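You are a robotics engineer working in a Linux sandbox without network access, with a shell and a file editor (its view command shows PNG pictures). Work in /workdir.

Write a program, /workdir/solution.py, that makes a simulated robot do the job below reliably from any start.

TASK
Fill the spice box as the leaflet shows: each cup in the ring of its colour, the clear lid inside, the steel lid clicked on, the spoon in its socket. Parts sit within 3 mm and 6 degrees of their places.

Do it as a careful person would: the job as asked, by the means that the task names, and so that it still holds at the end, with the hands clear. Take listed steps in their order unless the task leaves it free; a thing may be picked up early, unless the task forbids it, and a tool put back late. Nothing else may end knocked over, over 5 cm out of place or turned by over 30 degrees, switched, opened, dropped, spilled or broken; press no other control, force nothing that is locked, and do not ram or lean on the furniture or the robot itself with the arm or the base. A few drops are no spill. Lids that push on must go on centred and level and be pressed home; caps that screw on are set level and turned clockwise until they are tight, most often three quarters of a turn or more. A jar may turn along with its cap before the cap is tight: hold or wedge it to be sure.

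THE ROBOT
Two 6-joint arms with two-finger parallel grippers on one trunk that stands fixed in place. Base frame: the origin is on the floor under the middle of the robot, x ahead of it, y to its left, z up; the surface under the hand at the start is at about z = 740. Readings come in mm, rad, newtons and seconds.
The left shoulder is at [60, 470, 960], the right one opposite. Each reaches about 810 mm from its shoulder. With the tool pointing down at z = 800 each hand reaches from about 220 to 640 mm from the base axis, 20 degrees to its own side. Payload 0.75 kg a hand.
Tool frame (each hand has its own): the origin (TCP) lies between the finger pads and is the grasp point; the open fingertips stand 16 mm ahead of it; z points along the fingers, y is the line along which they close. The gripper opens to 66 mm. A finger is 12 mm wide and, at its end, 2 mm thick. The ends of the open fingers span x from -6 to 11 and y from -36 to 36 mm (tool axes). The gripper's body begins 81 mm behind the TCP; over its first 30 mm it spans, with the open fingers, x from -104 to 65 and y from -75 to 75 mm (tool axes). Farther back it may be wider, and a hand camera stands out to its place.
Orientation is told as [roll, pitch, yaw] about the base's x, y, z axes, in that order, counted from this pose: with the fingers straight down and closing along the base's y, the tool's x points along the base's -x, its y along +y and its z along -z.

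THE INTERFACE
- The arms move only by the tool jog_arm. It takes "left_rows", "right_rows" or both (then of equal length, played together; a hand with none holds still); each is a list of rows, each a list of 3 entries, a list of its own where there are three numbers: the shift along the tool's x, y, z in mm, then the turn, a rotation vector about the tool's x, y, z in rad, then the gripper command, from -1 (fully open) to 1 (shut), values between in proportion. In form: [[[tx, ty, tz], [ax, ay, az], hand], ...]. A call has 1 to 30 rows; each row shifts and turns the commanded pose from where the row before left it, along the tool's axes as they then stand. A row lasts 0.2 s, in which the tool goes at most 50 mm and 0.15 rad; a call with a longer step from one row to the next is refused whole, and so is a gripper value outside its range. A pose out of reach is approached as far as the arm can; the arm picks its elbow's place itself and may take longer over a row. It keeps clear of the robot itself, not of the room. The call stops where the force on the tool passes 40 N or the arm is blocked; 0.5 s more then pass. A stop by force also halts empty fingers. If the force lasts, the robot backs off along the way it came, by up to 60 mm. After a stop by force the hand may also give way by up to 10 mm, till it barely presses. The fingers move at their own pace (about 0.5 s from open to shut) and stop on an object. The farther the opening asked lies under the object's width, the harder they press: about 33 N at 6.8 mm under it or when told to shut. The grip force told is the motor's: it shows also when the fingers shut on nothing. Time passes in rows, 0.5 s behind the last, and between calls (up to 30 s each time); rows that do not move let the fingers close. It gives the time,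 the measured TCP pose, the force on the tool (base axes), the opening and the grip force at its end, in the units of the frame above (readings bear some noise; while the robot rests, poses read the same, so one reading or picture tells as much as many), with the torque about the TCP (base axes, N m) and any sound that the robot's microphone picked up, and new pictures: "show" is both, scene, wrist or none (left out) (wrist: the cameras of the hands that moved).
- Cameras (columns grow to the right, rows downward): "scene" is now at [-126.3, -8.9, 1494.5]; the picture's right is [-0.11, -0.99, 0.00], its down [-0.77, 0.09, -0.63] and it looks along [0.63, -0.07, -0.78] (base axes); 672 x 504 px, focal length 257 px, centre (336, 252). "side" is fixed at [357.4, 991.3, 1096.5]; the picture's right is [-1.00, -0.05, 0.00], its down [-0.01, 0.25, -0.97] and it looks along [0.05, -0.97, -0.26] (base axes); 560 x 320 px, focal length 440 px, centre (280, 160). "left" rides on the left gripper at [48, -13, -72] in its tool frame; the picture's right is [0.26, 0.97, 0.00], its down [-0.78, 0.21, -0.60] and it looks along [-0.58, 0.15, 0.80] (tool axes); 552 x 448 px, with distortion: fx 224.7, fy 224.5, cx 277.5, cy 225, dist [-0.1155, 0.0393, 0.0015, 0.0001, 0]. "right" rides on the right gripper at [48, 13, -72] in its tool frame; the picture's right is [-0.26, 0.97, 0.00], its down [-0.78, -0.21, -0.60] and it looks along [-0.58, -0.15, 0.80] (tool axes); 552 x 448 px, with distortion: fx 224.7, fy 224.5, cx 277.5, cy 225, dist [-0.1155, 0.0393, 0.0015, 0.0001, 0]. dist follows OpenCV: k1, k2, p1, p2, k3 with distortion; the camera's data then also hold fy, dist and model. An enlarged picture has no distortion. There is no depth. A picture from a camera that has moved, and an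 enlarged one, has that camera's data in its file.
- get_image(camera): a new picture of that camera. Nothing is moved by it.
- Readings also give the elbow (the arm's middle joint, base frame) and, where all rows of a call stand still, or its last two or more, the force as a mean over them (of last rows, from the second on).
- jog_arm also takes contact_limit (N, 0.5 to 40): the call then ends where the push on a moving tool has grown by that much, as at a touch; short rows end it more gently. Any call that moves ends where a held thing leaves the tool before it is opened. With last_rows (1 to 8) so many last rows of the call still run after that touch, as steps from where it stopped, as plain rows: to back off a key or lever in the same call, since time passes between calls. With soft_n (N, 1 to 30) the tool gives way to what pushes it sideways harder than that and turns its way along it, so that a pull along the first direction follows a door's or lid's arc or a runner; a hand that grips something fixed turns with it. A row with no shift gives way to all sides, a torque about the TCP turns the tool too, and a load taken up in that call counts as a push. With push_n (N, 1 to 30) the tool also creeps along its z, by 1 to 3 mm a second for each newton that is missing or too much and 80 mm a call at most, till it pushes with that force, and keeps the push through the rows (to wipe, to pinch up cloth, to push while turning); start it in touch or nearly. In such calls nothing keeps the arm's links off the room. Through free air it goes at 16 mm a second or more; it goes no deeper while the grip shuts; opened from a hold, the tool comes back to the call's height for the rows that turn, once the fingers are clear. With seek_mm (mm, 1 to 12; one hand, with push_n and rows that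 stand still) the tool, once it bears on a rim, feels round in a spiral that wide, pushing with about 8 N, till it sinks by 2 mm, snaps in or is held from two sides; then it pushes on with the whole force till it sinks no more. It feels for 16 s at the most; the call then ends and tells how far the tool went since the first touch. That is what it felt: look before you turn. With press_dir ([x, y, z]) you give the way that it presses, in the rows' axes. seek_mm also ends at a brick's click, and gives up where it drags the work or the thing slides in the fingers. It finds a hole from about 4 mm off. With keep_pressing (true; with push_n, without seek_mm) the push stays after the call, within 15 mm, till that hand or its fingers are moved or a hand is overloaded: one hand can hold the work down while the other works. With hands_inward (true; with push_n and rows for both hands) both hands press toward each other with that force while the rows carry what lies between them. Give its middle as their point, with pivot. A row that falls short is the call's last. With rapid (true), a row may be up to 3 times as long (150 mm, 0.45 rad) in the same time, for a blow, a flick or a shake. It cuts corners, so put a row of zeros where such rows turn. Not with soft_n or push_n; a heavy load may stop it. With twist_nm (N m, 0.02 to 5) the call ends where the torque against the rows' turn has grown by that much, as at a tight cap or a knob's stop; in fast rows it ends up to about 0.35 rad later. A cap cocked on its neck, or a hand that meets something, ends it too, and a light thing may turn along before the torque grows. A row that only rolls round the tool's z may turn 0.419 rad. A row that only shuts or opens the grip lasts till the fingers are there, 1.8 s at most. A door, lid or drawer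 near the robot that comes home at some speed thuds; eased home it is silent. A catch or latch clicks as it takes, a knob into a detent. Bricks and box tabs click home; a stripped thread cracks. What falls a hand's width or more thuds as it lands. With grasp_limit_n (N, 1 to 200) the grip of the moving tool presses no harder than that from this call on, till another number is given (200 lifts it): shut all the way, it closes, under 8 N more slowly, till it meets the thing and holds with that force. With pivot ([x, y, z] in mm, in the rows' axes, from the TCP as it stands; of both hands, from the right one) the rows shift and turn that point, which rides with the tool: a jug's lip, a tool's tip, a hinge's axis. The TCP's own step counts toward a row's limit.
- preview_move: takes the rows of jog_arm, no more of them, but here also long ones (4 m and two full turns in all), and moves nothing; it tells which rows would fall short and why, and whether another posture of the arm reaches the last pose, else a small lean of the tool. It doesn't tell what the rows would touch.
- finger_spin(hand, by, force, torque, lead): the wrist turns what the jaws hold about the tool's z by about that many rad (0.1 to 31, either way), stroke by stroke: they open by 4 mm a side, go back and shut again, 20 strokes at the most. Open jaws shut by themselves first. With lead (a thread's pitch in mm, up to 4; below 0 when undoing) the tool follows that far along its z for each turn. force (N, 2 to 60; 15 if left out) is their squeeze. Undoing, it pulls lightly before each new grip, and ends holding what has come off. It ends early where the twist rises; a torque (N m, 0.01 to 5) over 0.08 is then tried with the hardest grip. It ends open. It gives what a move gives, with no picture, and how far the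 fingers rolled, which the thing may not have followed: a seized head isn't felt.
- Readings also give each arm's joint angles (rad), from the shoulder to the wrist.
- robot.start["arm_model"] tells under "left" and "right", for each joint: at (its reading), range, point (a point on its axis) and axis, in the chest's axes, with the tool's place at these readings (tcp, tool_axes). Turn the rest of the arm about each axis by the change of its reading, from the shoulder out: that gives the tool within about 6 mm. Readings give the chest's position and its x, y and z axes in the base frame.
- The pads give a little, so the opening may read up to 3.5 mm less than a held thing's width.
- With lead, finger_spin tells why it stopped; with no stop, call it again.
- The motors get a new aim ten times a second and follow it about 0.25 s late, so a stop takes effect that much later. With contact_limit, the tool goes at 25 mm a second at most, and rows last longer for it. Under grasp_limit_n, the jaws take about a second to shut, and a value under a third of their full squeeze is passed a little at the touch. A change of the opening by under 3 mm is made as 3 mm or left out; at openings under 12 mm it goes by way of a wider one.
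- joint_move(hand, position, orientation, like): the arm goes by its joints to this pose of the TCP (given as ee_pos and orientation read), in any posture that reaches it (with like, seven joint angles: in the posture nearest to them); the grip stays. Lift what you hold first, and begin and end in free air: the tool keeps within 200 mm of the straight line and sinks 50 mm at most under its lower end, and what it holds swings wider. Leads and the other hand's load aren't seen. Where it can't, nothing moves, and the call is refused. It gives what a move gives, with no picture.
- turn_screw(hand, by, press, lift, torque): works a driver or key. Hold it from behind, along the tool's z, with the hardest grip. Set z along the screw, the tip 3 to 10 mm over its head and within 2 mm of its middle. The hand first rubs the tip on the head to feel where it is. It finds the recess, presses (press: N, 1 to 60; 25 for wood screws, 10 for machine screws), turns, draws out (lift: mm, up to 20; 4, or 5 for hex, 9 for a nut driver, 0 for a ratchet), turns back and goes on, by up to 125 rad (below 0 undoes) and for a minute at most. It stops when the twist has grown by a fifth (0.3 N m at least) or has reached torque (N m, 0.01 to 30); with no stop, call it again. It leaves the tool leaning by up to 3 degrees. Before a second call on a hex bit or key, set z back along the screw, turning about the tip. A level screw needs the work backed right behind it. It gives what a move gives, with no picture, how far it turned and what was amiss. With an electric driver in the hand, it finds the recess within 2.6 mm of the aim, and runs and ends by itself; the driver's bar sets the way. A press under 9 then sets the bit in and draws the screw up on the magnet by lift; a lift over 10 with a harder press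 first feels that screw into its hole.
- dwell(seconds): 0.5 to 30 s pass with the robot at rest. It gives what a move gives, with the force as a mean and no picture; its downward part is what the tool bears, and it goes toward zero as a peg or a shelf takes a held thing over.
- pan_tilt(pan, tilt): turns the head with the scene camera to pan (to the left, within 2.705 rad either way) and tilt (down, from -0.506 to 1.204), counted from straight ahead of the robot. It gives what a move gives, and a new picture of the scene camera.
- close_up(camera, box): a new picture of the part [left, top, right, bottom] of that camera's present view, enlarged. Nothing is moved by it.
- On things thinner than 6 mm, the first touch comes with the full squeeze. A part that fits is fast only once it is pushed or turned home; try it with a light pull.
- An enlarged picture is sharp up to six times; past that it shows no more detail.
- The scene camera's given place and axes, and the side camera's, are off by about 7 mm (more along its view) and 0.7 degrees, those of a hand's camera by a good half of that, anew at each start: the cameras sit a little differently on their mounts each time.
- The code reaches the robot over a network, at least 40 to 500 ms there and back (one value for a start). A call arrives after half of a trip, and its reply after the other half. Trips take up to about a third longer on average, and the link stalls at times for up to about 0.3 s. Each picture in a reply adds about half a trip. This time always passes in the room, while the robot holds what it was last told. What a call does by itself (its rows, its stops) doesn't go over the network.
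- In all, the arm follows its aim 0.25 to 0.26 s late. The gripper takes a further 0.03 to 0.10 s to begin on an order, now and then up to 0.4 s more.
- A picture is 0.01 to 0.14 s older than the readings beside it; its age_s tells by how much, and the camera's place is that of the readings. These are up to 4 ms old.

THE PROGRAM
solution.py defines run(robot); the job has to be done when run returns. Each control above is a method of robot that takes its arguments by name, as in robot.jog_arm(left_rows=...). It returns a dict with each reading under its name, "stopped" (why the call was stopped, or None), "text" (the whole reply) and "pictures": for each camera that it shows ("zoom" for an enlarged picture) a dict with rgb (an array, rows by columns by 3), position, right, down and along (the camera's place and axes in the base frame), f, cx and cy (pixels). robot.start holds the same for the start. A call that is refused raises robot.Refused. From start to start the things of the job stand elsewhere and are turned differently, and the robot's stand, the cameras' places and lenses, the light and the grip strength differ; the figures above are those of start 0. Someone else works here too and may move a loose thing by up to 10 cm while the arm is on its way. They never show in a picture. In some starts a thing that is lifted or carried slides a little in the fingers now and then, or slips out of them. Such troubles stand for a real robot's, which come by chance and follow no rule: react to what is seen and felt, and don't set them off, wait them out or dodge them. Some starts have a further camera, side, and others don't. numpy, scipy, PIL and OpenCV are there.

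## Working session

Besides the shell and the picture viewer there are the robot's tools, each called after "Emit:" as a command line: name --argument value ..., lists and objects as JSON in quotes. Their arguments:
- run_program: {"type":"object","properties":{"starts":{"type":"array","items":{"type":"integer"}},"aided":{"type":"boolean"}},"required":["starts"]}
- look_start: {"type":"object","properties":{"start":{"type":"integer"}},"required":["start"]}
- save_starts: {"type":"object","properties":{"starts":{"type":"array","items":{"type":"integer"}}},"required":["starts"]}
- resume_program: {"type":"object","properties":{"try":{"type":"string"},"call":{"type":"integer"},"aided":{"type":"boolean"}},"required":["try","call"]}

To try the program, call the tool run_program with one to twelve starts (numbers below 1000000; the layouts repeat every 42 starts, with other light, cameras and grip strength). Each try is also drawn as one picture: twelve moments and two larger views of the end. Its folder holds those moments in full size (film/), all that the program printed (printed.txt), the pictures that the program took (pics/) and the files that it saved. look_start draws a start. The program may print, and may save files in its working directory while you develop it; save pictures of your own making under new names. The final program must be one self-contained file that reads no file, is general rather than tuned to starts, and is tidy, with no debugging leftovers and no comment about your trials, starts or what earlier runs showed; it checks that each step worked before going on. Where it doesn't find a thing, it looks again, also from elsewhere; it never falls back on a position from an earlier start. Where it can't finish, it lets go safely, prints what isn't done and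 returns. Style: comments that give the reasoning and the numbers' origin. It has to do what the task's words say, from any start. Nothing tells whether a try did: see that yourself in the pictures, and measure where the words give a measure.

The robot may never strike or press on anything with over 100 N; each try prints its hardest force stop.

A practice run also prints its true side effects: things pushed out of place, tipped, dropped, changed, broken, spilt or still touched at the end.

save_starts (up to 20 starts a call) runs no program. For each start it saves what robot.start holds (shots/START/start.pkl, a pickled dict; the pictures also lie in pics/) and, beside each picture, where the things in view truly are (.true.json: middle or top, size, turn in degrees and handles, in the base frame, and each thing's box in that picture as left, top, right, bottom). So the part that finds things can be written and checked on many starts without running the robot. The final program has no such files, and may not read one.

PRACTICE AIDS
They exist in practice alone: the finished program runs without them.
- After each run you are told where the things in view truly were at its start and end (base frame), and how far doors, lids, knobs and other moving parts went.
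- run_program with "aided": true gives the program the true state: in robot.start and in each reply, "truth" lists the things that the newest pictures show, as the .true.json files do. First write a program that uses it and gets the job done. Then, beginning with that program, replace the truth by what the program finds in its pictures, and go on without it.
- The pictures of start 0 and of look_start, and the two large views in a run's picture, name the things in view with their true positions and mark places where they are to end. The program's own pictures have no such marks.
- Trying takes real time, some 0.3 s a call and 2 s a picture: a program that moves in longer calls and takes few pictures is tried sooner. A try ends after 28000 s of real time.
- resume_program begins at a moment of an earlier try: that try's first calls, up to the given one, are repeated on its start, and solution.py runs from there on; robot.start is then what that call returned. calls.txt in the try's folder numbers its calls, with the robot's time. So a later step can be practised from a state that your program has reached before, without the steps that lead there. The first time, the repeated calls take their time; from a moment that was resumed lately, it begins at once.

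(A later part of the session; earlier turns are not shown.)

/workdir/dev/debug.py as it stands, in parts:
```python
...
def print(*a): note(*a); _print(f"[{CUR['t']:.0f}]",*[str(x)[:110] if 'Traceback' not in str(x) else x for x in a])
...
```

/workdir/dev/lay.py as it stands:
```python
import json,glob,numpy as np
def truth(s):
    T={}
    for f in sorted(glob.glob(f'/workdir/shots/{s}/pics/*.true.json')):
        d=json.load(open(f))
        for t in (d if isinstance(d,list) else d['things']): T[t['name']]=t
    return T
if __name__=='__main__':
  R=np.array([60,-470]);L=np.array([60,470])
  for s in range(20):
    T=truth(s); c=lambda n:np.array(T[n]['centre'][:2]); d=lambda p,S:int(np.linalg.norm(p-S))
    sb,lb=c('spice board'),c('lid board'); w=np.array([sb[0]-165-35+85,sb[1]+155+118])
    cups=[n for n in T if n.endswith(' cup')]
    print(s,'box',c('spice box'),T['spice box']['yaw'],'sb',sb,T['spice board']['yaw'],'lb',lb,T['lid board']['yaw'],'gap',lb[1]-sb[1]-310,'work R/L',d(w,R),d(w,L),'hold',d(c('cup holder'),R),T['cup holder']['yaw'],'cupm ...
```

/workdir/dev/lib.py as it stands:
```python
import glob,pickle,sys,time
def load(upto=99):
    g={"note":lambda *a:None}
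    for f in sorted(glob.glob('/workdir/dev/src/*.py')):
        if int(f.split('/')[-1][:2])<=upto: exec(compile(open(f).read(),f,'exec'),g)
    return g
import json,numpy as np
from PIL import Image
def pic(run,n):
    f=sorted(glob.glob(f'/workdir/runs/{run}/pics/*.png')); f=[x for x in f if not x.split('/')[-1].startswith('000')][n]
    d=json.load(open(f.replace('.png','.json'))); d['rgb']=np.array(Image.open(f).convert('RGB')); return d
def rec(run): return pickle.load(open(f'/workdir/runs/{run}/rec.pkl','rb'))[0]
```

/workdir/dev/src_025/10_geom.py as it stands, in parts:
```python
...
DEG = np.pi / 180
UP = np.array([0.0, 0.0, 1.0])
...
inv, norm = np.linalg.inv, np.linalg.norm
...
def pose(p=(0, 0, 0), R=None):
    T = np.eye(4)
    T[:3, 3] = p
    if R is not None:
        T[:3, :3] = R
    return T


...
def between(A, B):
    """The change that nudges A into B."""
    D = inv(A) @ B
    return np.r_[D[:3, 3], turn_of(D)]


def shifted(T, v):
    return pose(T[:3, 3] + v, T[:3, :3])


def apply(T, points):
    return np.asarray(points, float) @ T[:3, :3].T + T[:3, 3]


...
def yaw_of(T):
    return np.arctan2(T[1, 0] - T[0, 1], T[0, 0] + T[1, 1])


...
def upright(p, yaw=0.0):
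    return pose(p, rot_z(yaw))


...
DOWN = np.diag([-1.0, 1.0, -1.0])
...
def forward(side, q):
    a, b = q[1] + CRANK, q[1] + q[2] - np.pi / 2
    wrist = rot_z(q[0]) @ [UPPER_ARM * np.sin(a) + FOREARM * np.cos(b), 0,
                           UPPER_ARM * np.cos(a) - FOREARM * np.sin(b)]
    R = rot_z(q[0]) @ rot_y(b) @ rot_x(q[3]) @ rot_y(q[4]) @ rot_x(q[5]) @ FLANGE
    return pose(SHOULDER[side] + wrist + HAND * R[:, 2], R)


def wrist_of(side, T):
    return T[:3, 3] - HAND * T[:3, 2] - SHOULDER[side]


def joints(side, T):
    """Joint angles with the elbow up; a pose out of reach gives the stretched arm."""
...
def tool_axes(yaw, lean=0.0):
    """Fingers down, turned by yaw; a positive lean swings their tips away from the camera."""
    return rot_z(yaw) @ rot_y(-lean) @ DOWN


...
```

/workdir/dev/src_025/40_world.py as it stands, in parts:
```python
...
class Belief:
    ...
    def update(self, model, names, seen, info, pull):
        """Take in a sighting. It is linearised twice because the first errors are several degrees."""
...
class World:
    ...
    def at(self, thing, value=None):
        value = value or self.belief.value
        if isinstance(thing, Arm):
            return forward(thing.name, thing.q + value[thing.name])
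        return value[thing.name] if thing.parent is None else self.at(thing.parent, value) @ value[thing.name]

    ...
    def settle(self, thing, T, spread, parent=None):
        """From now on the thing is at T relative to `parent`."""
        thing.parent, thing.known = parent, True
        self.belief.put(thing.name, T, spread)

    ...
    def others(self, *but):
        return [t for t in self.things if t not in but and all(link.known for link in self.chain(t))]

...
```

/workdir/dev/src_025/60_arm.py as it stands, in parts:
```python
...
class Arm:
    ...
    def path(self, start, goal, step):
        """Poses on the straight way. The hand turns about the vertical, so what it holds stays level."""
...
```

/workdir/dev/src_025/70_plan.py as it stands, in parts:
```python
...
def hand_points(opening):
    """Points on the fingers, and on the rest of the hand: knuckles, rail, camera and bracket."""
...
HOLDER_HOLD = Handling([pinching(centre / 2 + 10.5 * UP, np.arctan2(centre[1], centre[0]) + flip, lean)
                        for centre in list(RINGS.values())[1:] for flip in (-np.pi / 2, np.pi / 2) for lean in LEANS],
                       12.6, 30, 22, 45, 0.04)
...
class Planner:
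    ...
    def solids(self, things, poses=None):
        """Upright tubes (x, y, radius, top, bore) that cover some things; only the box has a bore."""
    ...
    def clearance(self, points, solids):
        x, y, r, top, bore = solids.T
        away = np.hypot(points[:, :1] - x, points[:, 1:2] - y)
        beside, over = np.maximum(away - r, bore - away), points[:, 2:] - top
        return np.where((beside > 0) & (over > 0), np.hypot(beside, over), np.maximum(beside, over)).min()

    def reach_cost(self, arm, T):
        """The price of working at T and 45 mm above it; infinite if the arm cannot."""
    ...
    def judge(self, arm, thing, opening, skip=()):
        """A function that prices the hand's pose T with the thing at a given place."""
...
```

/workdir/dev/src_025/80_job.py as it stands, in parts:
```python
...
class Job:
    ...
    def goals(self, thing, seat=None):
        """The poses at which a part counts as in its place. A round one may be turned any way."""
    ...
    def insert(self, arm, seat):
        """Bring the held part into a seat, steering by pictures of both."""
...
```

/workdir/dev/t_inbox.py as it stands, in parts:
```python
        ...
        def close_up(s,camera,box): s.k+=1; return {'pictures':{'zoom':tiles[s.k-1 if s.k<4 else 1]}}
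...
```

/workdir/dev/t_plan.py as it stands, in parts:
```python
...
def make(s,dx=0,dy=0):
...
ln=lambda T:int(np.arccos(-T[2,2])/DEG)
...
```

```bash
cd /workdir/runs/027_start40; grep -n "" log.txt | awk -F'[][]' '$2>=340 && $2<=500' | cut -d: -f2- | cut -c1-210
```

```text
[345] v61 r turmeric  True 0.68/0.69  112 [ 0.5 -1.  -0.9 -0.   0.4 -0.5] T[ 245 -345  761]e[-2 -1  0]t90/90
[348] v62 r turmeric  True 0.77/0.77  261 [-0.  -0.  -0.1 -0.   0.2 -0.1] T[ 245 -345  761]e[-2 -1  0]t90/90
[353] v63 r turmeric HELD True 0.82/0.82  285 [ 0.2  0.2 -0.4 -0.   0.2  0.1] T[ 245 -343  795]e[-1 -2  1]t91/90
[353] > set_down right call 174
[357] v64 r turmeric HELD True 0.87/0.87  286 [-0.  -0.1 -0.4  0.1  0.1 -0.1] T[ 324 -345  794]e[-2 -1  0]t90/89
[368] survey turmeric:[ 342 -358  770]t90T[ 325 -346  770]e[-2 -1  0]t90/90
[368] > pick turmeric call 184
[383] v68 r turmeric  True 0.70/0.71  113 [-0.4  0.3  0.2  0.1  0.1 -0.3] T[ 325 -346  770]e[-2 -1  0]t90/90
[384] v69 r turmeric  True 0.70/0.70  224 [-0.2  0.   0.7  0.1  0.1 -0.4] T[ 325 -346  770]e[-2 -1  0]t90/90
[396] Trouble: the fingers do not get down to the turmeric.
[396] > recover call 199
[415] survey
[415] > pick turmeric call 206
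[433] v73 r turmeric  True 0.71/0.72  94 [ 0.3 -0.3  0.5 -0.  -0.2 -0.3] T[ 325 -346  770]e[-2 -1  1]t90/90
[439] v74 r turmeric unseen
[439] Trouble: the right hand does not see the turmeric where it should be.
[439] > recover call 211
[450] survey
[450] > pick turmeric call 217
[466] v78 r turmeric  True 0.84/0.82  34 [ 0.2 -0.4 -0.2 -0.1 -0.1 -0. ] T[ 325 -346  770]e[-2 -1  1]t90/90
[470] v79 r turmeric unseen
[470] Trouble: the right hand does not see the turmeric where it should be.
[470] > recover call 225
[475] survey
[475] > pick turmeric call 231
[485] v83 r turmeric unseen
[485] Trouble: the right hand does not see the turmeric where it should be.
[485] > recover call 236
[494] survey
[494] > calibrate right call 242
```

```bash
cd /workdir/runs/027_start40; sed -n 184,245p calls.txt | cut -c1-150 | head -5; python3 - <<E
import pickle,sys,numpy as np
sys.path.insert(0,'/workdir/dev')
from lib import *
G=load(99); globals().update(G)
np.set_printoptions(precision=2,suppress=True,linewidth=200)
R=rec('027_start40')
for r in R:
    if r[0]=='read' and 365<r[1]<495 and r[2]=='right':
        T,A=r[3],r[4]
        print(f'{r[1]:.0f}',T[:3,3].round(),joints('right',T),'| aim',A[:3,3].round(),joints('right',A), np.round(r[6]))
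E
```

```text
184 369.5 s close_up
185 379.6 s jog_arm
186 382.6 s jog_arm
187 383.0 s get_image
188 384.5 s jog_arm
368 [ 333. -522.  980.] [-0.18 -0.23  2.09 -0.01  1.28  0.02] | aim [ 337. -522.  985.] [-0.18 -0.23  2.08 -0.01  1.28  0.02] [-4.  1. -2.]
380 [ 316. -355.  981.] [ 0.83 -0.25  2.23 -0.64  1.25 -1.28] | aim [ 315. -335.  832.] [ 0.92  0.12  2.51 -1.11  0.75 -0.76] [2. 4. 1.]
383 [ 316. -336.  832.] [ 0.92  0.12  2.51 -1.11  0.75 -0.77] | aim [ 315. -335.  832.] [ 0.92  0.12  2.51 -1.11  0.75 -0.76] [1. 1. 3.]
384 [ 315. -336.  820.] [ 0.92  0.16  2.52 -1.16  0.73 -0.7 ] | aim [ 314. -338.  799.] [ 0.92  0.25  2.52 -1.25  0.7  -0.58] [0. 2. 2.]
386 [ 315. -336.  820.] [ 0.92  0.16  2.52 -1.17  0.72 -0.7 ] | aim [ 314. -338.  780.] [ 0.92  0.33  2.51 -1.31  0.68 -0.5 ] [0. 2. 4.]
388 [ 315. -336.  820.] [ 0.92  0.17  2.52 -1.16  0.73 -0.7 ] | aim [ 310. -341.  761.] [ 0.92  0.4   2.5  -1.36  0.66 -0.43] [0. 0. 2.]
389 [ 315. -337.  820.] [ 0.92  0.17  2.52 -1.16  0.73 -0.7 ] | aim [ 304. -347.  742.] [ 0.91  0.48  2.5  -1.41  0.64 -0.36] [1. 0. 2.]
390 [ 314. -337.  820.] [ 0.92  0.17  2.52 -1.17  0.73 -0.7 ] | aim [ 296. -353.  722.] [ 0.91  0.55  2.5  -1.46  0.62 -0.3 ] [0. 1. 2.]
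391 [ 314. -337.  820.] [ 0.92  0.17  2.52 -1.17  0.72 -0.7 ] | aim [ 287. -361.  703.] [ 0.91  0.63  2.5  -1.51  0.6  -0.23] [1. 1. 3.]
392 [ 314. -337.  819.] [ 0.92  0.17  2.52 -1.16  0.73 -0.7 ] | aim [ 263. -379.  658.] [ 0.91  0.81  2.49 -1.68  0.55 -0.01] [0. 0. 3.]
393 [ 314. -337.  819.] [ 0.92  0.17  2.52 -1.16  0.73 -0.7 ] | aim [ 228. -407.  617.] [ 0.91  0.99  2.48 -1.84  0.51  0.2 ] [ 0. -0.  2.]
394 [ 314. -337.  819.] [ 0.92  0.17  2.52 -1.17  0.73 -0.7 ] | aim [ 185. -442.  584.] [ 0.9   1.18  2.47 -2.    0.46  0.41] [0. 0. 3.]
395 [ 314. -338.  819.] [ 0.92  0.17  2.52 -1.17  0.73 -0.7 ] | aim [ 135. -483.  561.] [ 0.9   1.36  2.46 -2.16  0.41  0.62] [ 1. -0.  2.]
396 [ 314. -338.  819.] [ 0.92  0.17  2.52 -1.17  0.73 -0.7 ] | aim [  80. -529.  553.] [ 0.9   1.54  2.45 -2.32  0.37  0.83] [0. 0. 2.]
399 [ 347. -178. 1081.] [ 1.23 -0.11  2.05 -1.29  1.11 -0.97] | aim [ 307. -349.  693.] [ 0.91  0.7   2.42 -1.56  0.65 -0.19] [ 1. -0. -4.]
406 [ 362. -247. 1088.] [ 1.14  0.22  1.72 -1.22  1.84  0.35] | aim [  79. -519.  673.] [-0.19  1.14  2.3  -0.28  0.92  1.49] [ 0. -0. -3.]
413 [ 314. -381.  981.] [0.3  0.   1.89 0.04 1.64 1.34] | aim [  79. -519.  673.] [-0.19  1.14  2.3  -0.28  0.92  1.49] [1. 0. 4.]
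415 [ 245. -370.  910.] [0.4  0.04 2.17 0.11 1.48 1.33] | aim [  79. -519.  673.] [-0.19  1.14  2.3  -0.28  0.92  1.49] [ 6.  2. -0.]
427 [ 448. -288. 1126.] [ 0.84 -0.08  1.82 -1.15  1.18 -0.43] | aim [  61. -501.  618.] [ 0.36  1.23  2.64 -2.27  0.19 -0.57] [ 1.  1. -2.]
433 [ 255. -335.  864.] [ 0.8  -0.18  2.52 -0.33  0.77 -2.46] | aim [  61. -501.  618.] [ 0.36  1.23  2.64 -2.27  0.19 -0.57] [1. 1. 2.]
439 [ 171. -404.  871.] [ 0.93 -0.39  2.7  -0.29  1.09 -2.12] | aim [ -58. -566.  652.] [0.68 1.65 2.64 3.12 0.12 1.24] [3. 1. 1.]
443 [ 130. -330.  955.] [ 1.47 -0.89  2.65 -0.31  1.16 -3.06] | aim [ -21. -414.  514.] [-0.62  1.8   2.33 -3.12  0.32 -2.97] [-1. -0. -3.]
444 [ 107. -345.  936.] [ 1.53 -0.92  2.69 -0.23  1.19 -2.73] | aim [ -21. -414.  514.] [-0.62  1.8   2.33 -3.12  0.32 -2.97] [1. 2. 2.]
450 [ 164. -275.  933.] [ 1.41 -0.71  2.72 -0.58  0.72 -0.11] | aim [ -21. -414.  514.] [-0.62  1.8   2.33 -3.12  0.32 -2.97] [ 1. -1.  2.]
460 [ 183. -302.  983.] [ 1.86 -0.73  2.75 -1.05  1.27  3.06] | aim [-116. -117.  735.] [ 2.09  1.15  2.34 -3.03  1.86 -0.6 ] [-1.  0.  0.]
464 [ 151. -274.  861.] [ 1.31 -0.5   3.   -1.88  0.2   1.73] | aim [-116. -117.  735.] [ 2.09  1.15  2.34 -3.03  1.86 -0.6 ] [-1.  3.  1.]
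466 [ 151. -274.  861.] [ 1.3  -0.51  3.01 -1.88  0.19  1.73] | aim [-116. -117.  735.] [ 2.09  1.15  2.34 -3.03  1.86 -0.6 ] [-1.  4. -1.]
468 [  85. -231.  877.] [ 1.63 -0.4   3.05 -2.7   0.46  3.06] | aim [ 179. -220.  606.] [ 1.48  1.9   1.85 -2.44  2.32 -2.94] [2. 1. 4.]
469 [  85. -231.  876.] [ 1.64 -0.39  3.05 -2.67  0.47  3.04] | aim [ 179. -220.  606.] [ 1.48  1.9   1.85 -2.44  2.32 -2.94] [3. 0. 2.]
470 [  80. -230.  878.] [ 1.67 -0.4   3.05 -2.66  0.48  3.05] | aim [ 179. -220.  606.] [ 1.48  1.9   1.85 -2.44  2.32 -2.94] [ 1.  4. -1.]
472 [  82. -229.  881.] [ 1.66 -0.4   3.05 -2.65  0.49  3.06] | aim [  70. -435.  597.] [0.15 2.06 1.31 0.19 2.02 0.38] [ 2. -2.  2.]
473 [  83. -228.  886.] [ 1.69 -0.42  3.05 -2.57  0.5   3.  ] | aim [  70. -435.  597.] [0.15 2.06 1.31 0.19 2.02 0.38] [-0.  3. -3.]
475 [  82. -230.  884.] [ 1.73 -0.42  3.05 -2.48  0.51  2.54] | aim [  70. -435.  597.] [0.15 2.06 1.31 0.19 2.02 0.38] [ 2. -0.  2.]
481 [  82. -230.  884.] [ 1.73 -0.42  3.05 -2.48  0.51  2.54] | aim [ 107. -392.  571.] [ 3.02  2.42  1.07 -0.55  2.21 -1.72] [ 3. -0.  1.]
482 [  83. -190.  916.] [ 1.87 -0.19  2.99 -2.45  0.95  3.06] | aim [ 107. -392.  571.] [ 3.02  2.42  1.07 -0.55  2.21 -1.72] [ 3. -3.  2.]
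483 [  82. -190.  919.] [ 1.89 -0.2   2.98 -2.42  0.95  3.06] | aim [ 107. -392.  571.] [ 3.02  2.42  1.07 -0.55  2.21 -1.72] [ 1.  1. -4.]
485 [  51. -198.  918.] [ 2.2  -0.2   2.93 -2.    0.99  3.07] | aim [ 107. -392.  571.] [ 3.02  2.42  1.07 -0.55  2.21 -1.72] [ 4. -2.  0.]
487 [  51. -198.  918.] [ 2.2  -0.2   2.93 -1.99  0.99  3.06] | aim [ 143. -709.  576.] [-1.72  2.38  0.21  1.45  2.51  1.52] [ 3. -1.  1.]
488 [  41. -200.  922.] [ 2.28 -0.18  2.93 -1.95  1.06  3.07] | aim [ 143. -709.  576.] [-1.72  2.38  0.21  1.45  2.51  1.52] [0. 2. 2.]
494 [-227. -221.  889.] [ 2.86  0.87  1.57 -1.09  2.01  0.06] | aim [ 143. -709.  576.] [-1.72  2.38  0.21  1.45  2.51  1.52] [ 7. -1.  3.]
```

```bash
cd /workdir/dev; python3 - <<E
import pickle
s=pickle.load(open('../shots/40/start.pkl','rb'))
for j in s['arm_model']['right']['joints'] if isinstance(s['arm_model']['right'],dict) and 'joints' in s['arm_model']['right'] else [s['arm_model']['right']]: print(j)
import lay,numpy as np
R=np.array([60,-470]);L=np.array([60,470])
for s in range(42):
    T=lay.truth(s); c=lambda n:np.array(T[n]['centre'][:2]).astype(int) if n in T else None
    print(s,'box',c('spice box'),T['spice box']['yaw'],'sb',c('spice board'),T['spice board']['yaw'],'lb',c('lid board'),'hold',c('cup holder'),T['cup holder']['yaw'],[ (n[:4],*c(n).tolist(),T[n]['tilt']) for n in T if T[n].get('tilt',0)>8 and ('cup' in n or 'lid' in n)])
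E
```

```text
{'at': [0.71367, 0.15289, 0.0, 1.54846, 0.00052, 1.46171, 0.7086], 'range': [[-3.05433, 3.05433], [-1.81514, 1.22173], [0.0, 0.0], [0.03491, 3.10669], [-3.05433, 3.05433], [-1.8326, 2.19911], [-3.05433, 3.05433]], 'point': [[60.0, -470.0, -48.1], [60.0, -470.0, 0.0], [60.0, -470.0, 0.0], [139.0, -401.6, 287.4], [288.9, -271.7, 261.4], [363.9, -206.8, 248.4], [362.2, -208.3, 143.7]], 'axis': [[0.0, 0.0, 1.0], [-0.6546, 0.756, 0.0], [0.0, 0.0, 0.0], [-0.6546, 0.756, 0.0], [0.7495, 0.649, -0.1302], [-0.6546, 0.756, 0.0005], [-0.0166, -0.0137, -0.9998]], 'slides': [False, False, False, False, False, False, False], 'tcp': [360.7, -209.6, 48.7], 'tool_axes': [[-0.9999, -0.0041, 0.0158], [-0.0043, 0.9999, -0.0136], [-0.0158, -0.0137, -0.9998]]}
0 box [490  18] -90.0 sb [ 453 -270] -87.0 lb [442 310] hold [ 533 -332] -87.0 []
1 box [490 -32] -90.0 sb [ 450 -315] -90.0 lb [445 260] hold [ 577 -411] -146.0 [('cumi', 272, -309, 23)]
2 box [536 -31] -85.0 sb [ 500 -315] -90.0 lb [478 265] hold [ 627 -357] 178.0 []
3 box [490 -32] -90.0 sb [ 450 -333] -93.0 lb [442 250] hold [ 553 -416] -49.0 []
4 box [540  68] -90.0 sb [ 500 -215] -90.0 lb [506 356] hold [ 603 -321] -93.0 []
5 box [473  74] -89.0 sb [ 450 -215] -90.0 lb [433 349] hold [ 575 -291] 169.0 []
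6 box [495  24] -93.0 sb [ 450 -265] -90.0 lb [459 314] hold [ 544 -334] 12.0 [('chil', 639, -198, 57)]
7 box [490  68] -90.0 sb [ 450 -215] -90.0 lb [430 356] hold [ 564 -302] -176.0 [('cumi', 270, -155, 20)]
8 box [490  18] -90.0 sb [ 450 -265] -90.0 lb [456 306] hold [ 581 -369] -159.0 []
9 box [502  16] -92.0 sb [ 450 -265] -90.0 lb [450 295] hold [ 570 -370] -73.0 []
10 box [484  30] -91.0 sb [ 438 -267] -87.0 lb [443 319] hold [ 538 -340] 84.0 []
11 box [490  18] -90.0 sb [ 459 -270] -92.0 lb [433 297] hold [ 533 -338] -92.0 []
12 box [540  18] -90.0 sb [ 500 -265] -90.0 lb [506 297] hold [ 587 -365] -176.0 []
13 box [498 -78] -96.0 sb [ 439 -368] -90.0 lb [460 217] hold [ 516 -433] -90.0 []
14 box [503  27] -88.0 sb [ 450 -265] -90.0 lb [454 307] hold [ 575 -337] -92.0 []
15 box [476  16] -91.0 sb [ 450 -265] -90.0 lb [457 301] hold [ 572 -356] -69.0 [('turm', 243, -383, 90)]
16 box [590  18] -90.0 sb [ 545 -264] -90.0 lb [557 308] hold [ 638 -370] 86.0 []
17 box [475  72] -86.0 sb [ 449 -220] -89.0 lb [437 370] hold [ 556 -310] 108.0 []
18 box [490  18] -90.0 sb [ 454 -280] -87.0 lb [436 293] hold [ 559 -369] -27.0 []
19 box [490 -82] -90.0 sb [ 451 -385] -93.0 lb [442 211] hold [ 524 -455] -93.0 []
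20 box [523  29] -85.0 sb [ 450 -265] -90.0 lb [431 318] hold [ 554 -346] 65.0 [('turm', 269, -325, 19)]
21 box [472  19] -86.0 sb [ 450 -265] -90.0 lb [452 305] hold [ 541 -371] -120.0 []
22 box [490  68] -90.0 sb [ 447 -215] -89.0 lb [436 347] hold [ 571 -276] 94.0 []
23 box [478  26] -89.0 sb [ 450 -265] -90.0 lb [445 314] hold [ 556 -365] 123.0 []
24 box [490  18] -90.0 sb [ 450 -265] -90.0 lb [439 307] hold [ 573 -350] -171.0 []
25 box [490  18] -90.0 sb [ 450 -265] -90.0 lb [454 298] hold [ 527 -331] -90.0 []
26 box [576  73] -91.0 sb [ 500 -218] -89.0 lb None hold [ 598 -307] 115.0 []
27 box [484  15] -90.0 sb [ 439 -270] -88.0 lb [436 300] hold [ 537 -307] -114.0 []
28 box [540 -76] -88.0 sb [ 501 -366] -88.0 lb [488 212] hold [ 603 -468] -13.0 []
29 box [492  22] -83.0 sb [ 451 -269] -89.0 lb None hold [ 529 -334] -89.0 []
30 box [490  68] -90.0 sb [ 450 -215] -90.0 lb [448 348] hold [ 527 -281] -90.0 [('cumi', 271, -193, 21)]
31 box [494  17] -90.0 sb [ 450 -265] -90.0 lb None hold [ 527 -363] -2.0 []
32 box [541  23] -96.0 sb [ 487 -269] -93.0 lb [496 315] hold [ 561 -339] -93.0 []
33 box [574  19] -87.0 sb [ 550 -265] -90.0 lb None hold [ 686 -293] -167.0 [('turm', 369, -380, 19), ('cumi', 367, -256, 17)]
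34 box [487  31] -89.0 sb [ 450 -265] -90.0 lb [431 317] hold [ 527 -331] -90.0 [('turm', 319, -436, 19)]
35 box [486  20] -93.0 sb [ 450 -265] -90.0 lb [456 318] hold [ 578 -301] -77.0 [('turm', 270, -336, 20)]
36 box [540  66] -87.0 sb [ 500 -215] -90.0 lb [494 366] hold [ 593 -302] -176.0 [('turm', 427, -386, 19)]
37 box [516  21] -100.0 sb [ 443 -278] -86.0 lb [456 316] hold [ 524 -338] -86.0 []
38 box [490 -82] -90.0 sb [ 454 -378] -89.0 lb [442 208] hold [ 542 -416] 5.0 [('turm', 248, -477, 90)]
39 box [545 127] -89.0 sb [ 500 -174] -88.0 lb [508 414] hold [ 609 -256] -127.0 []
40 box [543  37] -92.0 sb [ 450 -265] -90.0 lb [463 315] hold [ 525 -371] -76.0 [('turm', 245, -345, 90)]
41 box [476  25] -92.0 sb [ 451 -268] -85.0 lb [447 311] hold [ 533 -327] -85.0 []
```

```bash
cd /workdir; sed -n 185,192p runs/027_start40/calls.txt; cat > solution.py <<'E'
def run(robot):
    print(robot.start['text'][:900])
    r=robot.jog_arm(right_rows=[[[0,0,10],[0,0,0],-0.7]]*3)
    print('---',r['stopped'],r['text'][:900])
    r=robot.preview_move(right_rows=[[[0,0,10],[0,0,0],-0.7]]*3)
    print('---',{k:v for k,v in r.items() if k!='text'}); print(r['text'])
    r=robot.preview_move(right_rows=[[[0,0,-10],[0,0,0],-0.7]]*3)
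    print('---',{k:v for k,v in r.items() if k!='text'}); print(r['text'])
    r=robot.get_image(camera='scene')
    try: robot.get_image(camera='side')
    except Exception as e: print(e)
    r=robot.close_up(camera='scene',box=[380,200,672,420])
E
```

```text
185 379.6 s jog_arm
186 382.6 s jog_arm
187 383.0 s get_image
188 384.5 s jog_arm
189 384.9 s close_up
190 386.4 s jog_arm
191 387.5 s jog_arm
192 388.6 s jog_arm
```

Emit:
resume_program --try "027_start40" --call 188

```text
start 40: the program ran to its end; ended at 388 s after 6 calls; force stops 0; side effects: none; picture: runs/030_start40/film.png
truly, at the start (base frame, mm): spice box middle [543.0, 37.0, 768.0], turned -92.0 degrees; cup holder middle [525.0, -371.0, 759.0], turned -76.0 degrees; salt cup middle [400.0, -220.0, 770.0], turned -90.0 degrees; turmeric cup middle [245.0, -345.0, 761.0], turned 92.0 degrees; mustard seed cup middle [310.0, -33.0, 761.0], turned -159.0 degrees; fennel cup middle [390.0, -297.0, 770.0], turned -90.0 degrees; chilli powder cup middle [564.0, -223.0, 770.0], turned -127.0 degrees; cumin cup middle [471.0, -194.0, 770.0], turned 135.0 degrees; rock salt cup middle [395.0, -145.0, 770.0], turned -90.0 degrees; clear inner lid middle [387.0, 247.0, 759.0], turned -88.0 degrees; spice spoon middle [315.0, -140.0, 791.0], turned -90.0 degrees; spice box lid middle [531.0, 378.0, 774.0], turned -88.0 degrees; spice board middle [450.0, -265.0, 755.0], turned -90.0 degrees; lid board middle [463.0, 315.0, 744.0], turned -88.0 degrees
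truly, at the end (base frame, mm): spice box middle [428.0, 14.0, 768.0], turned -88.0 degrees; cup holder middle [427.0, 27.0, 755.0], turned -89.0 degrees; salt cup middle [426.0, 28.0, 766.0], turned -103.0 degrees; turmeric cup middle [325.0, -346.0, 770.0], turned 60.0 degrees; mustard seed cup middle [476.0, 0.0, 766.0], turned 172.0 degrees; fennel cup middle [475.0, 55.0, 766.0], turned -29.0 degrees; chilli powder cup middle [426.0, 83.0, 766.0], turned -126.0 degrees; cumin cup middle [471.0, -194.0, 770.0], turned 135.0 degrees; rock salt cup middle [395.0, -145.0, 770.0], turned -90.0 degrees; clear inner lid middle [387.0, 247.0, 759.0], turned -88.0 degrees; spice spoon middle [315.0, -140.0, 791.0], turned -90.0 degrees; spice box lid middle [531.0, 378.0, 774.0], turned -88.0 degrees; spice board middle [450.0, -265.0, 755.0], turned -90.0 degrees; lid board middle [463.0, 315.0, 744.0], turned -88.0 degrees; blue napkin middle [642.0, 618.0, 765.0], its own corners [[600.0, 626.0, 741.0], [638.0, 728.0, 741.0], [592.0, 637.0, 789.0], [707.0, 494.0, 743.0]], 21% lying open; yellow t-shirt middle [633.0, -591.0, 772.0], its own corners (two of the hem, then the upper outer ends) [[554.0, -595.0, 741.0], [626.0, -587.0, 741.0], [682.0, -689.0, 741.0], [578.0, -514.0, 741.0]], the middle of its top edge [717.0, -614.0, 745.0], 21% lying open
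t: 384.5
left_ee_pos: [327.2, 523.4, 992.4]
left_orientation: [0.021, -0.031, 0.246]
left_ft_force: [1.1, -0.1, -0.4]
left_wrist_torque: [-0.02, 0.02, 0.02]
left_width: 47.6
left_gripper_force: 0.0
left_joint angles: [-0.18, -0.276, 0.0, 2.091, -0.024, 1.297, 0.072]
left_elbow: [36.1, 465.8, 1265.1]
right_ee_pos: [315.3, -336.2, 820.5]
right_orientation: [-0.019, 0.665, 2.618]
right_ft_force: [0.7, 1.0, 3.1]
right_wrist_torque: [-0.08, 0.04, -0.03]
right_width: 56.4
right_gripper_force: 0.0
right_joint angles: [0.92, 0.166, 0.0, 2.515, -1.164, 0.728, -0.7]
right_elbow: [126.2, -383.7, 1245.9]
right hand out of reach, approached as far as the arm can: row 1 (row 1: the arm would meet the robot's body; short by 4.0 mm and 0.0 rad)
right joints allow a turn about the tool's z of: [3.665, 0.0]
chest position: [-0.1, -0.0, 959.8]
chest axes: [[1.0, 0.0, 0.0], [0.0, 1.0, 0.0], [0.0, 0.0, 1.0]]
--- None t: 385.6
left_ee_pos: [327.2, 523.4, 992.4]
left_orientation: [0.021, -0.031, 0.246]
left_ft_force: [0.0, 0.5, 0.1]
left_wrist_torque: [-0.02, 0.02, 0.03]
left_width: 47.6
left_gripper_force: 0.0
left_joint angles: [-0.18, -0.276, 0.0, 2.091, -0.024, 1.297, 0.072]
left_elbow: [36.1, 465.8, 1265.1]
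right_ee_pos: [315.1, -336.4, 820.1]
right_orientation: [-0.017, 0.665, 2.62]
right_ft_force: [1.0, 0.6, 4.0]
right_wrist_torque: [-0.08, 0.02, -0.03]
right_width: 56.4
right_gripper_force: 0.0
right_joint angles: [0.92, 0.168, 0.0, 2.515, -1.166, 0.726, -0.698]
right_elbow: [126.2, -383.7, 1245.9]
right hand out of reach, approached as far as the arm can: row 1 (row 1: the arm would meet the robot's body; short by 10.0 mm and 0.0 rad)
right joints allow a turn about the tool's z of: [3.665, 0.0]
chest position: [-0.1, -0.0, 959.8]
chest axes: [[1.0, 0.0, 0.0], [0.0, 1.0, 0.0], [0.0, 0.0, 1.0]]
--- {'stopped': None, 'right hand would fall short': "row 1, 2, 3 (row 1: the arm would meet the robot's body; short by 10.0 mm and 0.0 rad; another posture of the arm reaches the last pose)", 'pictures': {}}
right hand would fall short: row 1, 2, 3 (row 1: the arm would meet the robot's body; short by 10.0 mm and 0.0 rad; another posture of the arm reaches the last pose)
--- {'stopped': None, 'every row is in reach': '', 'pictures': {}}
every row is in reach
```

```bash
cd /workdir/runs/030_start40; ls pics; cd /workdir/dev; cat mont.py | head -20; python3 - <<E
from PIL import Image
import glob
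f=sorted(glob.glob('/workdir/runs/030_start40/pics/*.png'))
ims=[Image.open(x).convert('RGB') for x in f if not x.split('/')[-1].startswith('000')]
W=sum(i.width for i in ims); M=Image.new('RGB',(W,max(i.height for i in ims)))
x=0
for i in ims: M.paste(i,(x,0)); x+=i.width
M=M.point(lambda v:int((v/255)**0.6*255)); M.save('m.png')
E
```

```text
226_scene.json
226_scene.png
227_side.json
227_side.png
228_zoom.json
228_zoom.png
import sys
from PIL import Image, ImageDraw
# usage: mont.py out cols scale files...
out,cols,sc=sys.argv[1],int(sys.argv[2]),float(sys.argv[3]); fs=sys.argv[4:]
ims=[Image.open(f).convert('RGB') for f in fs]
w=int(max(i.width for i in ims)*sc); h=int(max(i.height for i in ims)*sc)
o=Image.new('RGB',(w*cols,h*((len(ims)+cols-1)//cols)))
for k,im in enumerate(ims):
    im=im.resize((int(im.width*sc),int(im.height*sc)),Image.LANCZOS); ImageDraw.Draw(im).text((3,3),fs[k].split('/')[-1],fill=(255,255,0))
    o.paste(im,((k%cols)*w,(k//cols)*h))
o.save(out)
```

View /workdir/dev/m.png

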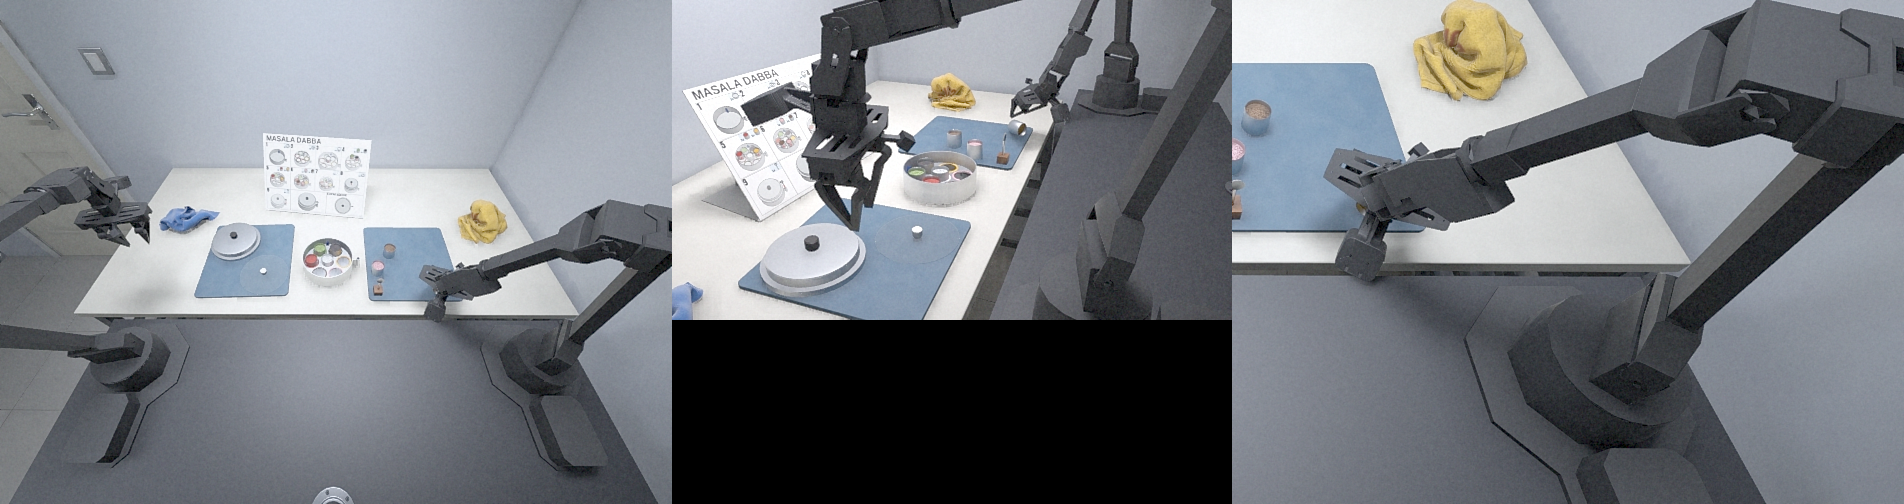

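```bash
cd /workdir/dev
cat > h1.py <<'E'
from t_plan import *
import t_plan
class D(dict):
    def __missing__(s,k): return 180
t_plan.AZ=D(t_plan.AZ)
j,w=make(39); w.settle(w.box,upright((380,108,740),0.03),np.ones(6))
arm=w.arms['right']; H=w.holder; goal=j.goals(H)[0]; st=w.at(H)
pt=j.plan.judge(arm,H,30); pp=j.plan.judge(arm,H,19.6)
tips,body=hand_points(19.6); solids=j.plan.solids(w.others(H))
np.set_printoptions(precision=2,suppress=True,linewidth=200)
for G in HOLDER_HOLD.grasps:
    T=goal@G
    if norm(wrist_of('right',T))<594:
        print(ln(G),int(yaw_of(T@pose(R=DOWN))/DEG),int(norm(wrist_of('right',T))),joints('right',T),f'{j.plan.reach_cost(arm,T):.1f}',f'{j.plan.clearance(apply(T,tips),solids):.0f} {j.plan.clearance(apply(T,body),solids):.0f} {apply(T,body)[:,2].min():.0f}',f'| place {pp(T,goal):.1f} take {pt(st@G,st):.1f} {j.plan.reach_cost(arm,st@G):.1f}',joints('right',st@G), int(norm(wrist_of('right',st@G))))
E
python3 h1.py; nproc
```

```text
19 -118 587 [1.02 1.14 0.69 0.03 0.96 3.07] inf 15 1 795 | place inf take inf inf [0.31 0.84 1.3  0.05 0.66 3.02] 516
29 -118 554 [1.01 1.01 1.03 0.06 0.59 3.04] inf 12 -8 787 | place inf take inf inf [0.31 0.77 1.49 0.13 0.36 2.93] 483
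37 -118 534 [1.01 0.96 1.18 0.12 0.36 2.98] inf 11 -10 777 | place inf take inf inf [0.3  0.75 1.6  0.39 0.16 2.68] 463
44 -118 516 [1.01 0.94 1.3  0.33 0.15 2.76] inf 9 -13 758 | place inf take inf inf [0.3  0.75 1.68 2.28 0.09 0.79] 446
25 61 575 [ 1.01  1.08  0.84  0.04  0.79 -0.08] 5.4 17 -0 791 | place inf take 5.1 1.9 [ 0.31  0.81  1.37  0.08  0.53 -0.15] 504
30 61 555 [ 1.01  1.01  1.02  0.06  0.58 -0.11] 4.4 15 -0 786 | place inf take inf inf [ 0.31  0.78  1.48  0.14  0.35 -0.22] 485
37 61 538 [ 1.01  0.97  1.15  0.11  0.38 -0.15] inf 14 -1 777 | place inf take inf inf [ 0.3   0.76  1.58  0.35  0.17 -0.42] 467
44 61 519 [ 1.01  0.94  1.28  0.3   0.17 -0.34] inf 12 -1 766 | place inf take inf inf [ 0.3   0.75  1.67  2.13  0.08 -2.21] 449
29 -178 587 [ 1.2   1.17  0.69 -0.54  1.12 -1.77] 8.6 12 2 787 | place inf take 12.8 3.4 [ 0.52  0.86  1.31 -0.65  0.86 -1.57] 515
37 -178 580 [ 1.23  1.15  0.78 -0.7   1.06 -1.63] 8.9 11 -0 777 | place inf take inf 4.7 [ 0.56  0.87  1.35 -0.84  0.86 -1.39] 507
44 -178 574 [ 1.26  1.15  0.84 -0.86  1.04 -1.49] 9.9 9 -0 758 | place inf take inf 6.3 [ 0.6   0.89  1.38 -1.02  0.88 -1.21] 502
30 1 587 [ 1.2   1.17  0.69 -0.55  1.12  1.37] 8.6 15 -0 786 | place inf take 6.9 3.6 [ 0.52  0.86  1.3  -0.67  0.86  1.58] 515
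37 1 581 [ 1.23  1.15  0.77 -0.69  1.07  1.49] 9.0 14 -1 777 | place inf take 8.3 5.0 [ 0.55  0.87  1.34 -0.83  0.86  1.74] 509
44 1 575 [ 1.26  1.15  0.83 -0.86  1.05  1.63] 10.1 12 -1 766 | place inf take 13.4 6.9 [ 0.59  0.88  1.38 -1.01  0.88  1.91] 503
30 121 589 [ 0.93  1.18  0.66  0.55  1.15 -1.39] inf 15 -0 786 | place inf take 6.9 3.6 [ 0.22  0.88  1.27  0.66  0.91 -1.63] 520
37 121 584 [ 0.9   1.17  0.74  0.69  1.1  -1.5 ] 9.3 14 -1 777 | place inf take 8.4 5.0 [ 0.18  0.89  1.3   0.81  0.91 -1.77] 515
44 121 578 [ 0.87  1.17  0.8   0.85  1.08 -1.64] 10.5 12 -1 766 | place inf take 13.4 6.9 [ 0.15  0.91  1.33  0.98  0.94 -1.92] 511
29 -58 589 [0.93 1.18 0.66 0.54 1.15 1.76] inf 12 2 787 | place inf take 6.5 3.4 [0.21 0.88 1.27 0.64 0.91 1.53] 520
37 -58 582 [0.89 1.17 0.75 0.69 1.09 1.62] 9.3 11 -1 777 | place inf take 7.9 4.7 [0.18 0.89 1.31 0.81 0.91 1.36] 514
44 -58 578 [0.86 1.17 0.81 0.85 1.07 1.49] 10.3 9 -3 758 | place inf take 11.9 6.3 [0.14 0.91 1.33 0.98 0.94 1.21] 510
25 61 574 [ 1.11  1.08  0.85 -0.02  0.78  0.05] 5.3 17 -0 791 | place inf take 5.1 1.9 [ 0.42  0.8   1.38 -0.02  0.52  0.03] 502
30 61 555 [ 1.11  1.01  1.02 -0.03  0.57  0.06] 4.3 15 -0 786 | place inf take inf inf [ 0.42  0.77  1.49 -0.03  0.34  0.05] 483
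37 61 537 [ 1.11  0.96  1.16 -0.06  0.37  0.09] inf 14 -1 777 | place inf take inf inf [ 0.42  0.75  1.59 -0.09  0.16  0.1 ] 465
44 61 519 [ 1.12  0.94  1.28 -0.17  0.16  0.2 ] inf 12 -1 766 | place inf take inf inf [ 0.42  0.75  1.68 -2.84  0.06  2.86] 447
19 -118 586 [ 1.11  1.14  0.7  -0.01  0.95 -3.1 ] inf 15 6 795 | place inf take inf inf [ 0.42  0.83  1.31 -0.01  0.65 -3.11] 514
29 -118 553 [ 1.11  1.    1.03 -0.03  0.58 -3.08] inf 12 2 787 | place inf take inf inf [ 0.42  0.77  1.5  -0.03  0.35 -3.09] 481
37 -118 533 [ 1.11  0.96  1.18 -0.07  0.36 -3.05] inf 11 -0 777 | place inf take inf inf [ 0.42  0.75  1.61 -0.1   0.14 -3.03] 461
44 -118 515 [ 1.12  0.93  1.3  -0.2   0.14 -2.92] inf 9 -0 758 | place inf take inf inf [ 0.43  0.75  1.7  -2.91  0.07 -0.22] 443
2
```

```bash
cd /workdir/dev; cat > x_body.py <<'E'
import pickle,re
def run(robot):
    out=[]; rng=np.random.default_rng(1)
    for side,sg,N in (('right',-1,420),('left',1,140)):
        P=pose((330,400*sg,1000),tool_axes(0))
        r=robot.joint_move(hand=side,position=P[:3,3].tolist(),orientation=[0,0,0])
        n=0
        while n<N:
            p=np.array([rng.uniform(200,380),sg*rng.uniform(-60,620),960]); yaw=rng.uniform(-np.pi,np.pi); lean=rng.uniform(-46,46)*DEG
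            A=pose(p,tool_axes(yaw,lean)); B=shifted(A,-220*UP)
            ok=True
            for T in (A,B):
                q=joints(side,T)
                if norm(wrist_of(side,T))>594 or q[1]>1.18 or q[2]>2.85 or abs(q[3])>1.4 or not 0.4<q[4]<2.1 or abs(q[5])>2.85: ok=False
            if not ok: continue
            n+=1
            q0,q1=joints(side,P),joints(side,A)
            way=[forward(side,q0+(q1-q0)*s) for s in np.linspace(0,1,7)]+[B]
            rows=[[between(a,b)[:3].tolist(),between(a,b)[3:].tolist(),-0.7] for a,b in zip(way,way[1:])]
            t=robot.preview_move(**{side+'_rows':rows})['text']
            out.append((side,A,t))
    pickle.dump(out,open('body.pkl','wb'))
    print(Counter(re.sub(r'[\d.]+','#',t) for _,_,t in out).most_common(12))
E
cat src/00* src/10* x_body.py > ../solution.py; grep -n "slid\|slide_box\| box \|Trouble" ../runs/027_start36/log.txt | cut -c1-200 | sed -n 1,60p
```

```text
9:[36] v6 r box unseen
12:[39] v7 r box  True 0.66  279 [ 0.9 -0.1 -1.  -0.1 -0.2  0.2] T[540  66 768]e[0 1 0]y-0@3
19:[45] v8 r box  True 0.69  30 [-0.2 -0.   0.5 -0.3  0.3 -0.1] T[540  66 768]e[1 3 0]y-0@3
28:[72] > slide_box call 33
33:[79] v17 l box unseen
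35:[82] v18 l box  True 0.60  242 [ 2.3 -0.4 -1.  -0.1 -0.3  0.1] T[540  66 768]e[2 0 0]y-0@3
43:[88] v19 l box unseen
45:[92] v20 l box  True 0.71/0.71  340 [ 1.5  1.8 -0.5  0.3 -0.1  0. ] T[540  66 768]e[ 4 -3  0]y-1@3
46:[102] slid [9.8 1.3 7. ] [9.6, -8.9, -1.9] [0. 0. 0. 0. 0. 0.]
47:[103] slid [12.1  3.6 11.1] [10.7, -6.2, 3.2] [-0.4 -0.2  4.6 -0.4 -0.3 -0. ]
48:[106] slid [-3.2 -2.8  2.2] [8.0, -6.2, 2.5] [-1.   3.4  5.4 -1.1 -0.1  0. ]
49:[107] slid [-5.  -2.7  1.8] [4.4, -5.2, 4.4] [-0.8  4.6  4.9 -0.9 -0.1  0. ]
50:[109] slid [ -7.9   0.8 -11.3] [5.7, -6.2, -3.3] [-0.5  6.1  3.7 -0.5  0.  -0. ]
51:[110] slid [-0.1 -0.8 -0.9] [4.5, -7.2, -3.5] [-0.1  1.7  3.1  0.1 -0.  -0. ]
52:[111] slid [0.4 0.3 0. ] [3.4, -5.5, -3.0] [-0.1  0.3  4.7 -0.1 -0.3 -0. ]
53:[114] v21 l box  False 0.12/0.39  284 [ 30.5 -15.1   0.9  -0.   -0.1   3. ] T[518  62 768]e[-125   -7    0]y-29@31
54:[114] Trouble: the left hand does not see the box where it should be.
56:[118] v23 s box  False 0.10/0.18  483 [-12.6  26.3  -0.    0.   -0.    1.9] T[518  62 768]e[-125   -7    0]y-29@31
57:[118]   find box  0.43 0.64 [515.8  70.3 768.7] 0.11
59:[118] > slide_box call 62
60:[129] v25 l box  True 0.73/0.73  344 [ 0.   1.4 -0.6  0.1 -0.2  0. ] T[518  62 768]e[ 5 -2  0]y-0@31
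61:[134] slid [10.5  5.   4. ] [10.6, -8.0, -1.8] [0. 0. 0. 0. 0. 0.]
62:[136] slid [11.7  6.3  7.7] [10.6, -5.2, 1.6] [-0.6  0.7  1.1 -0.6  0.1 -0. ]
63:[138] slid [3.6 0.8 5.8] [8.4, -2.2, 4.7] [-1.4  3.9  0.6 -0.9  0.3 -0. ]
64:[140] slid [-3.  -1.3 -2.5] [9.0, -3.7, 2.7] [-1.6  6.5 -0.  -1.1  0.4  0. ]
65:[142] slid [-2.9 -1.5 -2.3] [9.0, -8.6, 0.6] [-1.3  5.8 -0.6 -1.2  0.5  0. ]
66:[143] slid [-2.9 -1.5 -2.4] [6.6, -4.7, 7.1] [-1.2  4.   0.9 -0.8  0.3 -0. ]
67:[145] v26 l box  True 0.68/0.47  361 [-5.8 -3.4 -0.6  0.  -0.1  1.9] T[386  35 768]e[ 4 -2  0]y-0@33
70:[162] v30 r box  True 0.70/0.71  375 [ 0.  -0.5 -0.8 -0.5  0.1  0.4] T[386  35 768]e[ 5 -1  0]y0@33
77:[180] v35 r box unseen
91:[222] v45 r box  True 0.63/0.70 MOVED 142 [ 1.2 -0.8 -1.3 -0.2  0.1 -1. ] T[386  35 768]e[ 6 -3 -1]y-1@33
103:[254] v53 r box  True 0.70/0.72  146 [ 0.7  0.7 -0.5  0.  -0.1  0.1] T[386  35 768]e[ 5 -2 -1]y-1@33
115:[292] v61 r box  True 0.64/0.65  155 [-0.6 -0.2 -0.1 -0.   0.  -0.1] T[386  35 768]e[ 5 -2 -1]y-1@33
128:[332] v69 r box  True 0.69/0.69  134 [-0.6 -0.2 -1.1 -0.1  0.1  0. ] T[386  35 768]e[ 5 -2 -1]y-1@33
141:[378] v77 r box  True 0.66/0.69  290 [-0.5  0.7 -0.1  0.1  0.2 -0.4] T[386  35 768]e[ 4 -1 -1]y-1@33
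153:[413] v85 r box  True 0.64/0.64  299 [ 0.5 -0.1 -0.6 -0.1 -0.1  0. ] T[386  35 768]e[ 4 -1 -1]y-1@33
166:[454] v93 r box  True 0.64/0.65  246 [ 0.3 -0.1 -0.9 -0.1  0.   0. ] T[386  35 768]e[ 4 -1 -1]y-1@33
172:[480] v97 l box  True 0.65/0.67  244 [-0.5  0.1  0.9 -0.   0.1  0.2] T[386  35 768]e[ 4 -1 -1]y-1@33
179:[494] v102 l box  True 0.77/0.78  150 [0.2 0.2 0.8 0.1 0.1 0.1] T[386  35 768]e[ 4 -1 -1]y-1@33
186:[515] v107 l box  True 0.65/0.65  231 [ 0.3 -0.  -0.2 -0.   0.1  0.1] T[386  35 768]e[ 4 -1 -1]y-1@33
193:[532] v112 l box unseen
202:[555] > slide_box call 334
203:[563] v117 l box  True 0.68/0.46  37 [ 0.9  0.5  1.4 -0.  -0.1  0.1] T[385  35 768]e[ 6 -2 -1]y-1@33
204:[569] slid [-13.   -2.4  -2.3] [-8.0, 8.6, 3.1] [0. 0. 0. 0. 0. 0.]
205:[570] slid [-6.6 -2.  -1.4] [-10.7, 7.5, 1.8] [ 0.8  0.4 -2.2  0.4  0.1  0.1]
206:[572] slid [ 0.8 -0.6 -0.6] [-8.5, 4.7, 0.3] [ 1.2  0.1 -2.7  0.5 -0.   0. ]
207:[574] slid [-3.4 -1.3 -0.2] [-10.8, 7.0, 2.0] [ 1.2 -0.5 -2.1  0.6  0.  -0. ]
208:[576] slid [-0.6 -0.1  0.2] [-11.9, 7.8, 2.4] [ 1.4  0.3 -3.4  0.8  0.2 -0. ]
209:[578] slid [-1.3 -2.   0.7] [-14.2, 6.8, 1.2] [ 1.4  0.1 -2.8  1.1 -0.  -0.1]
210:[579] slid [-1.3 -2.   0.6] [-6.4, -2.8, -3.2] [ 1.5 -0.1 -2.   1.  -0.1  0. ]
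211:[581] v118 l box  True 0.91/0.50  39 [ 0.8 -1.6  1.6 -0.1 -0.   0. ] T[521  65 768]e[ 6 -2 -1]y-1@33
222:[605] v129 l box unseen
228:[624] The spice box is filled and closed, and the spoon is in its socket.
```

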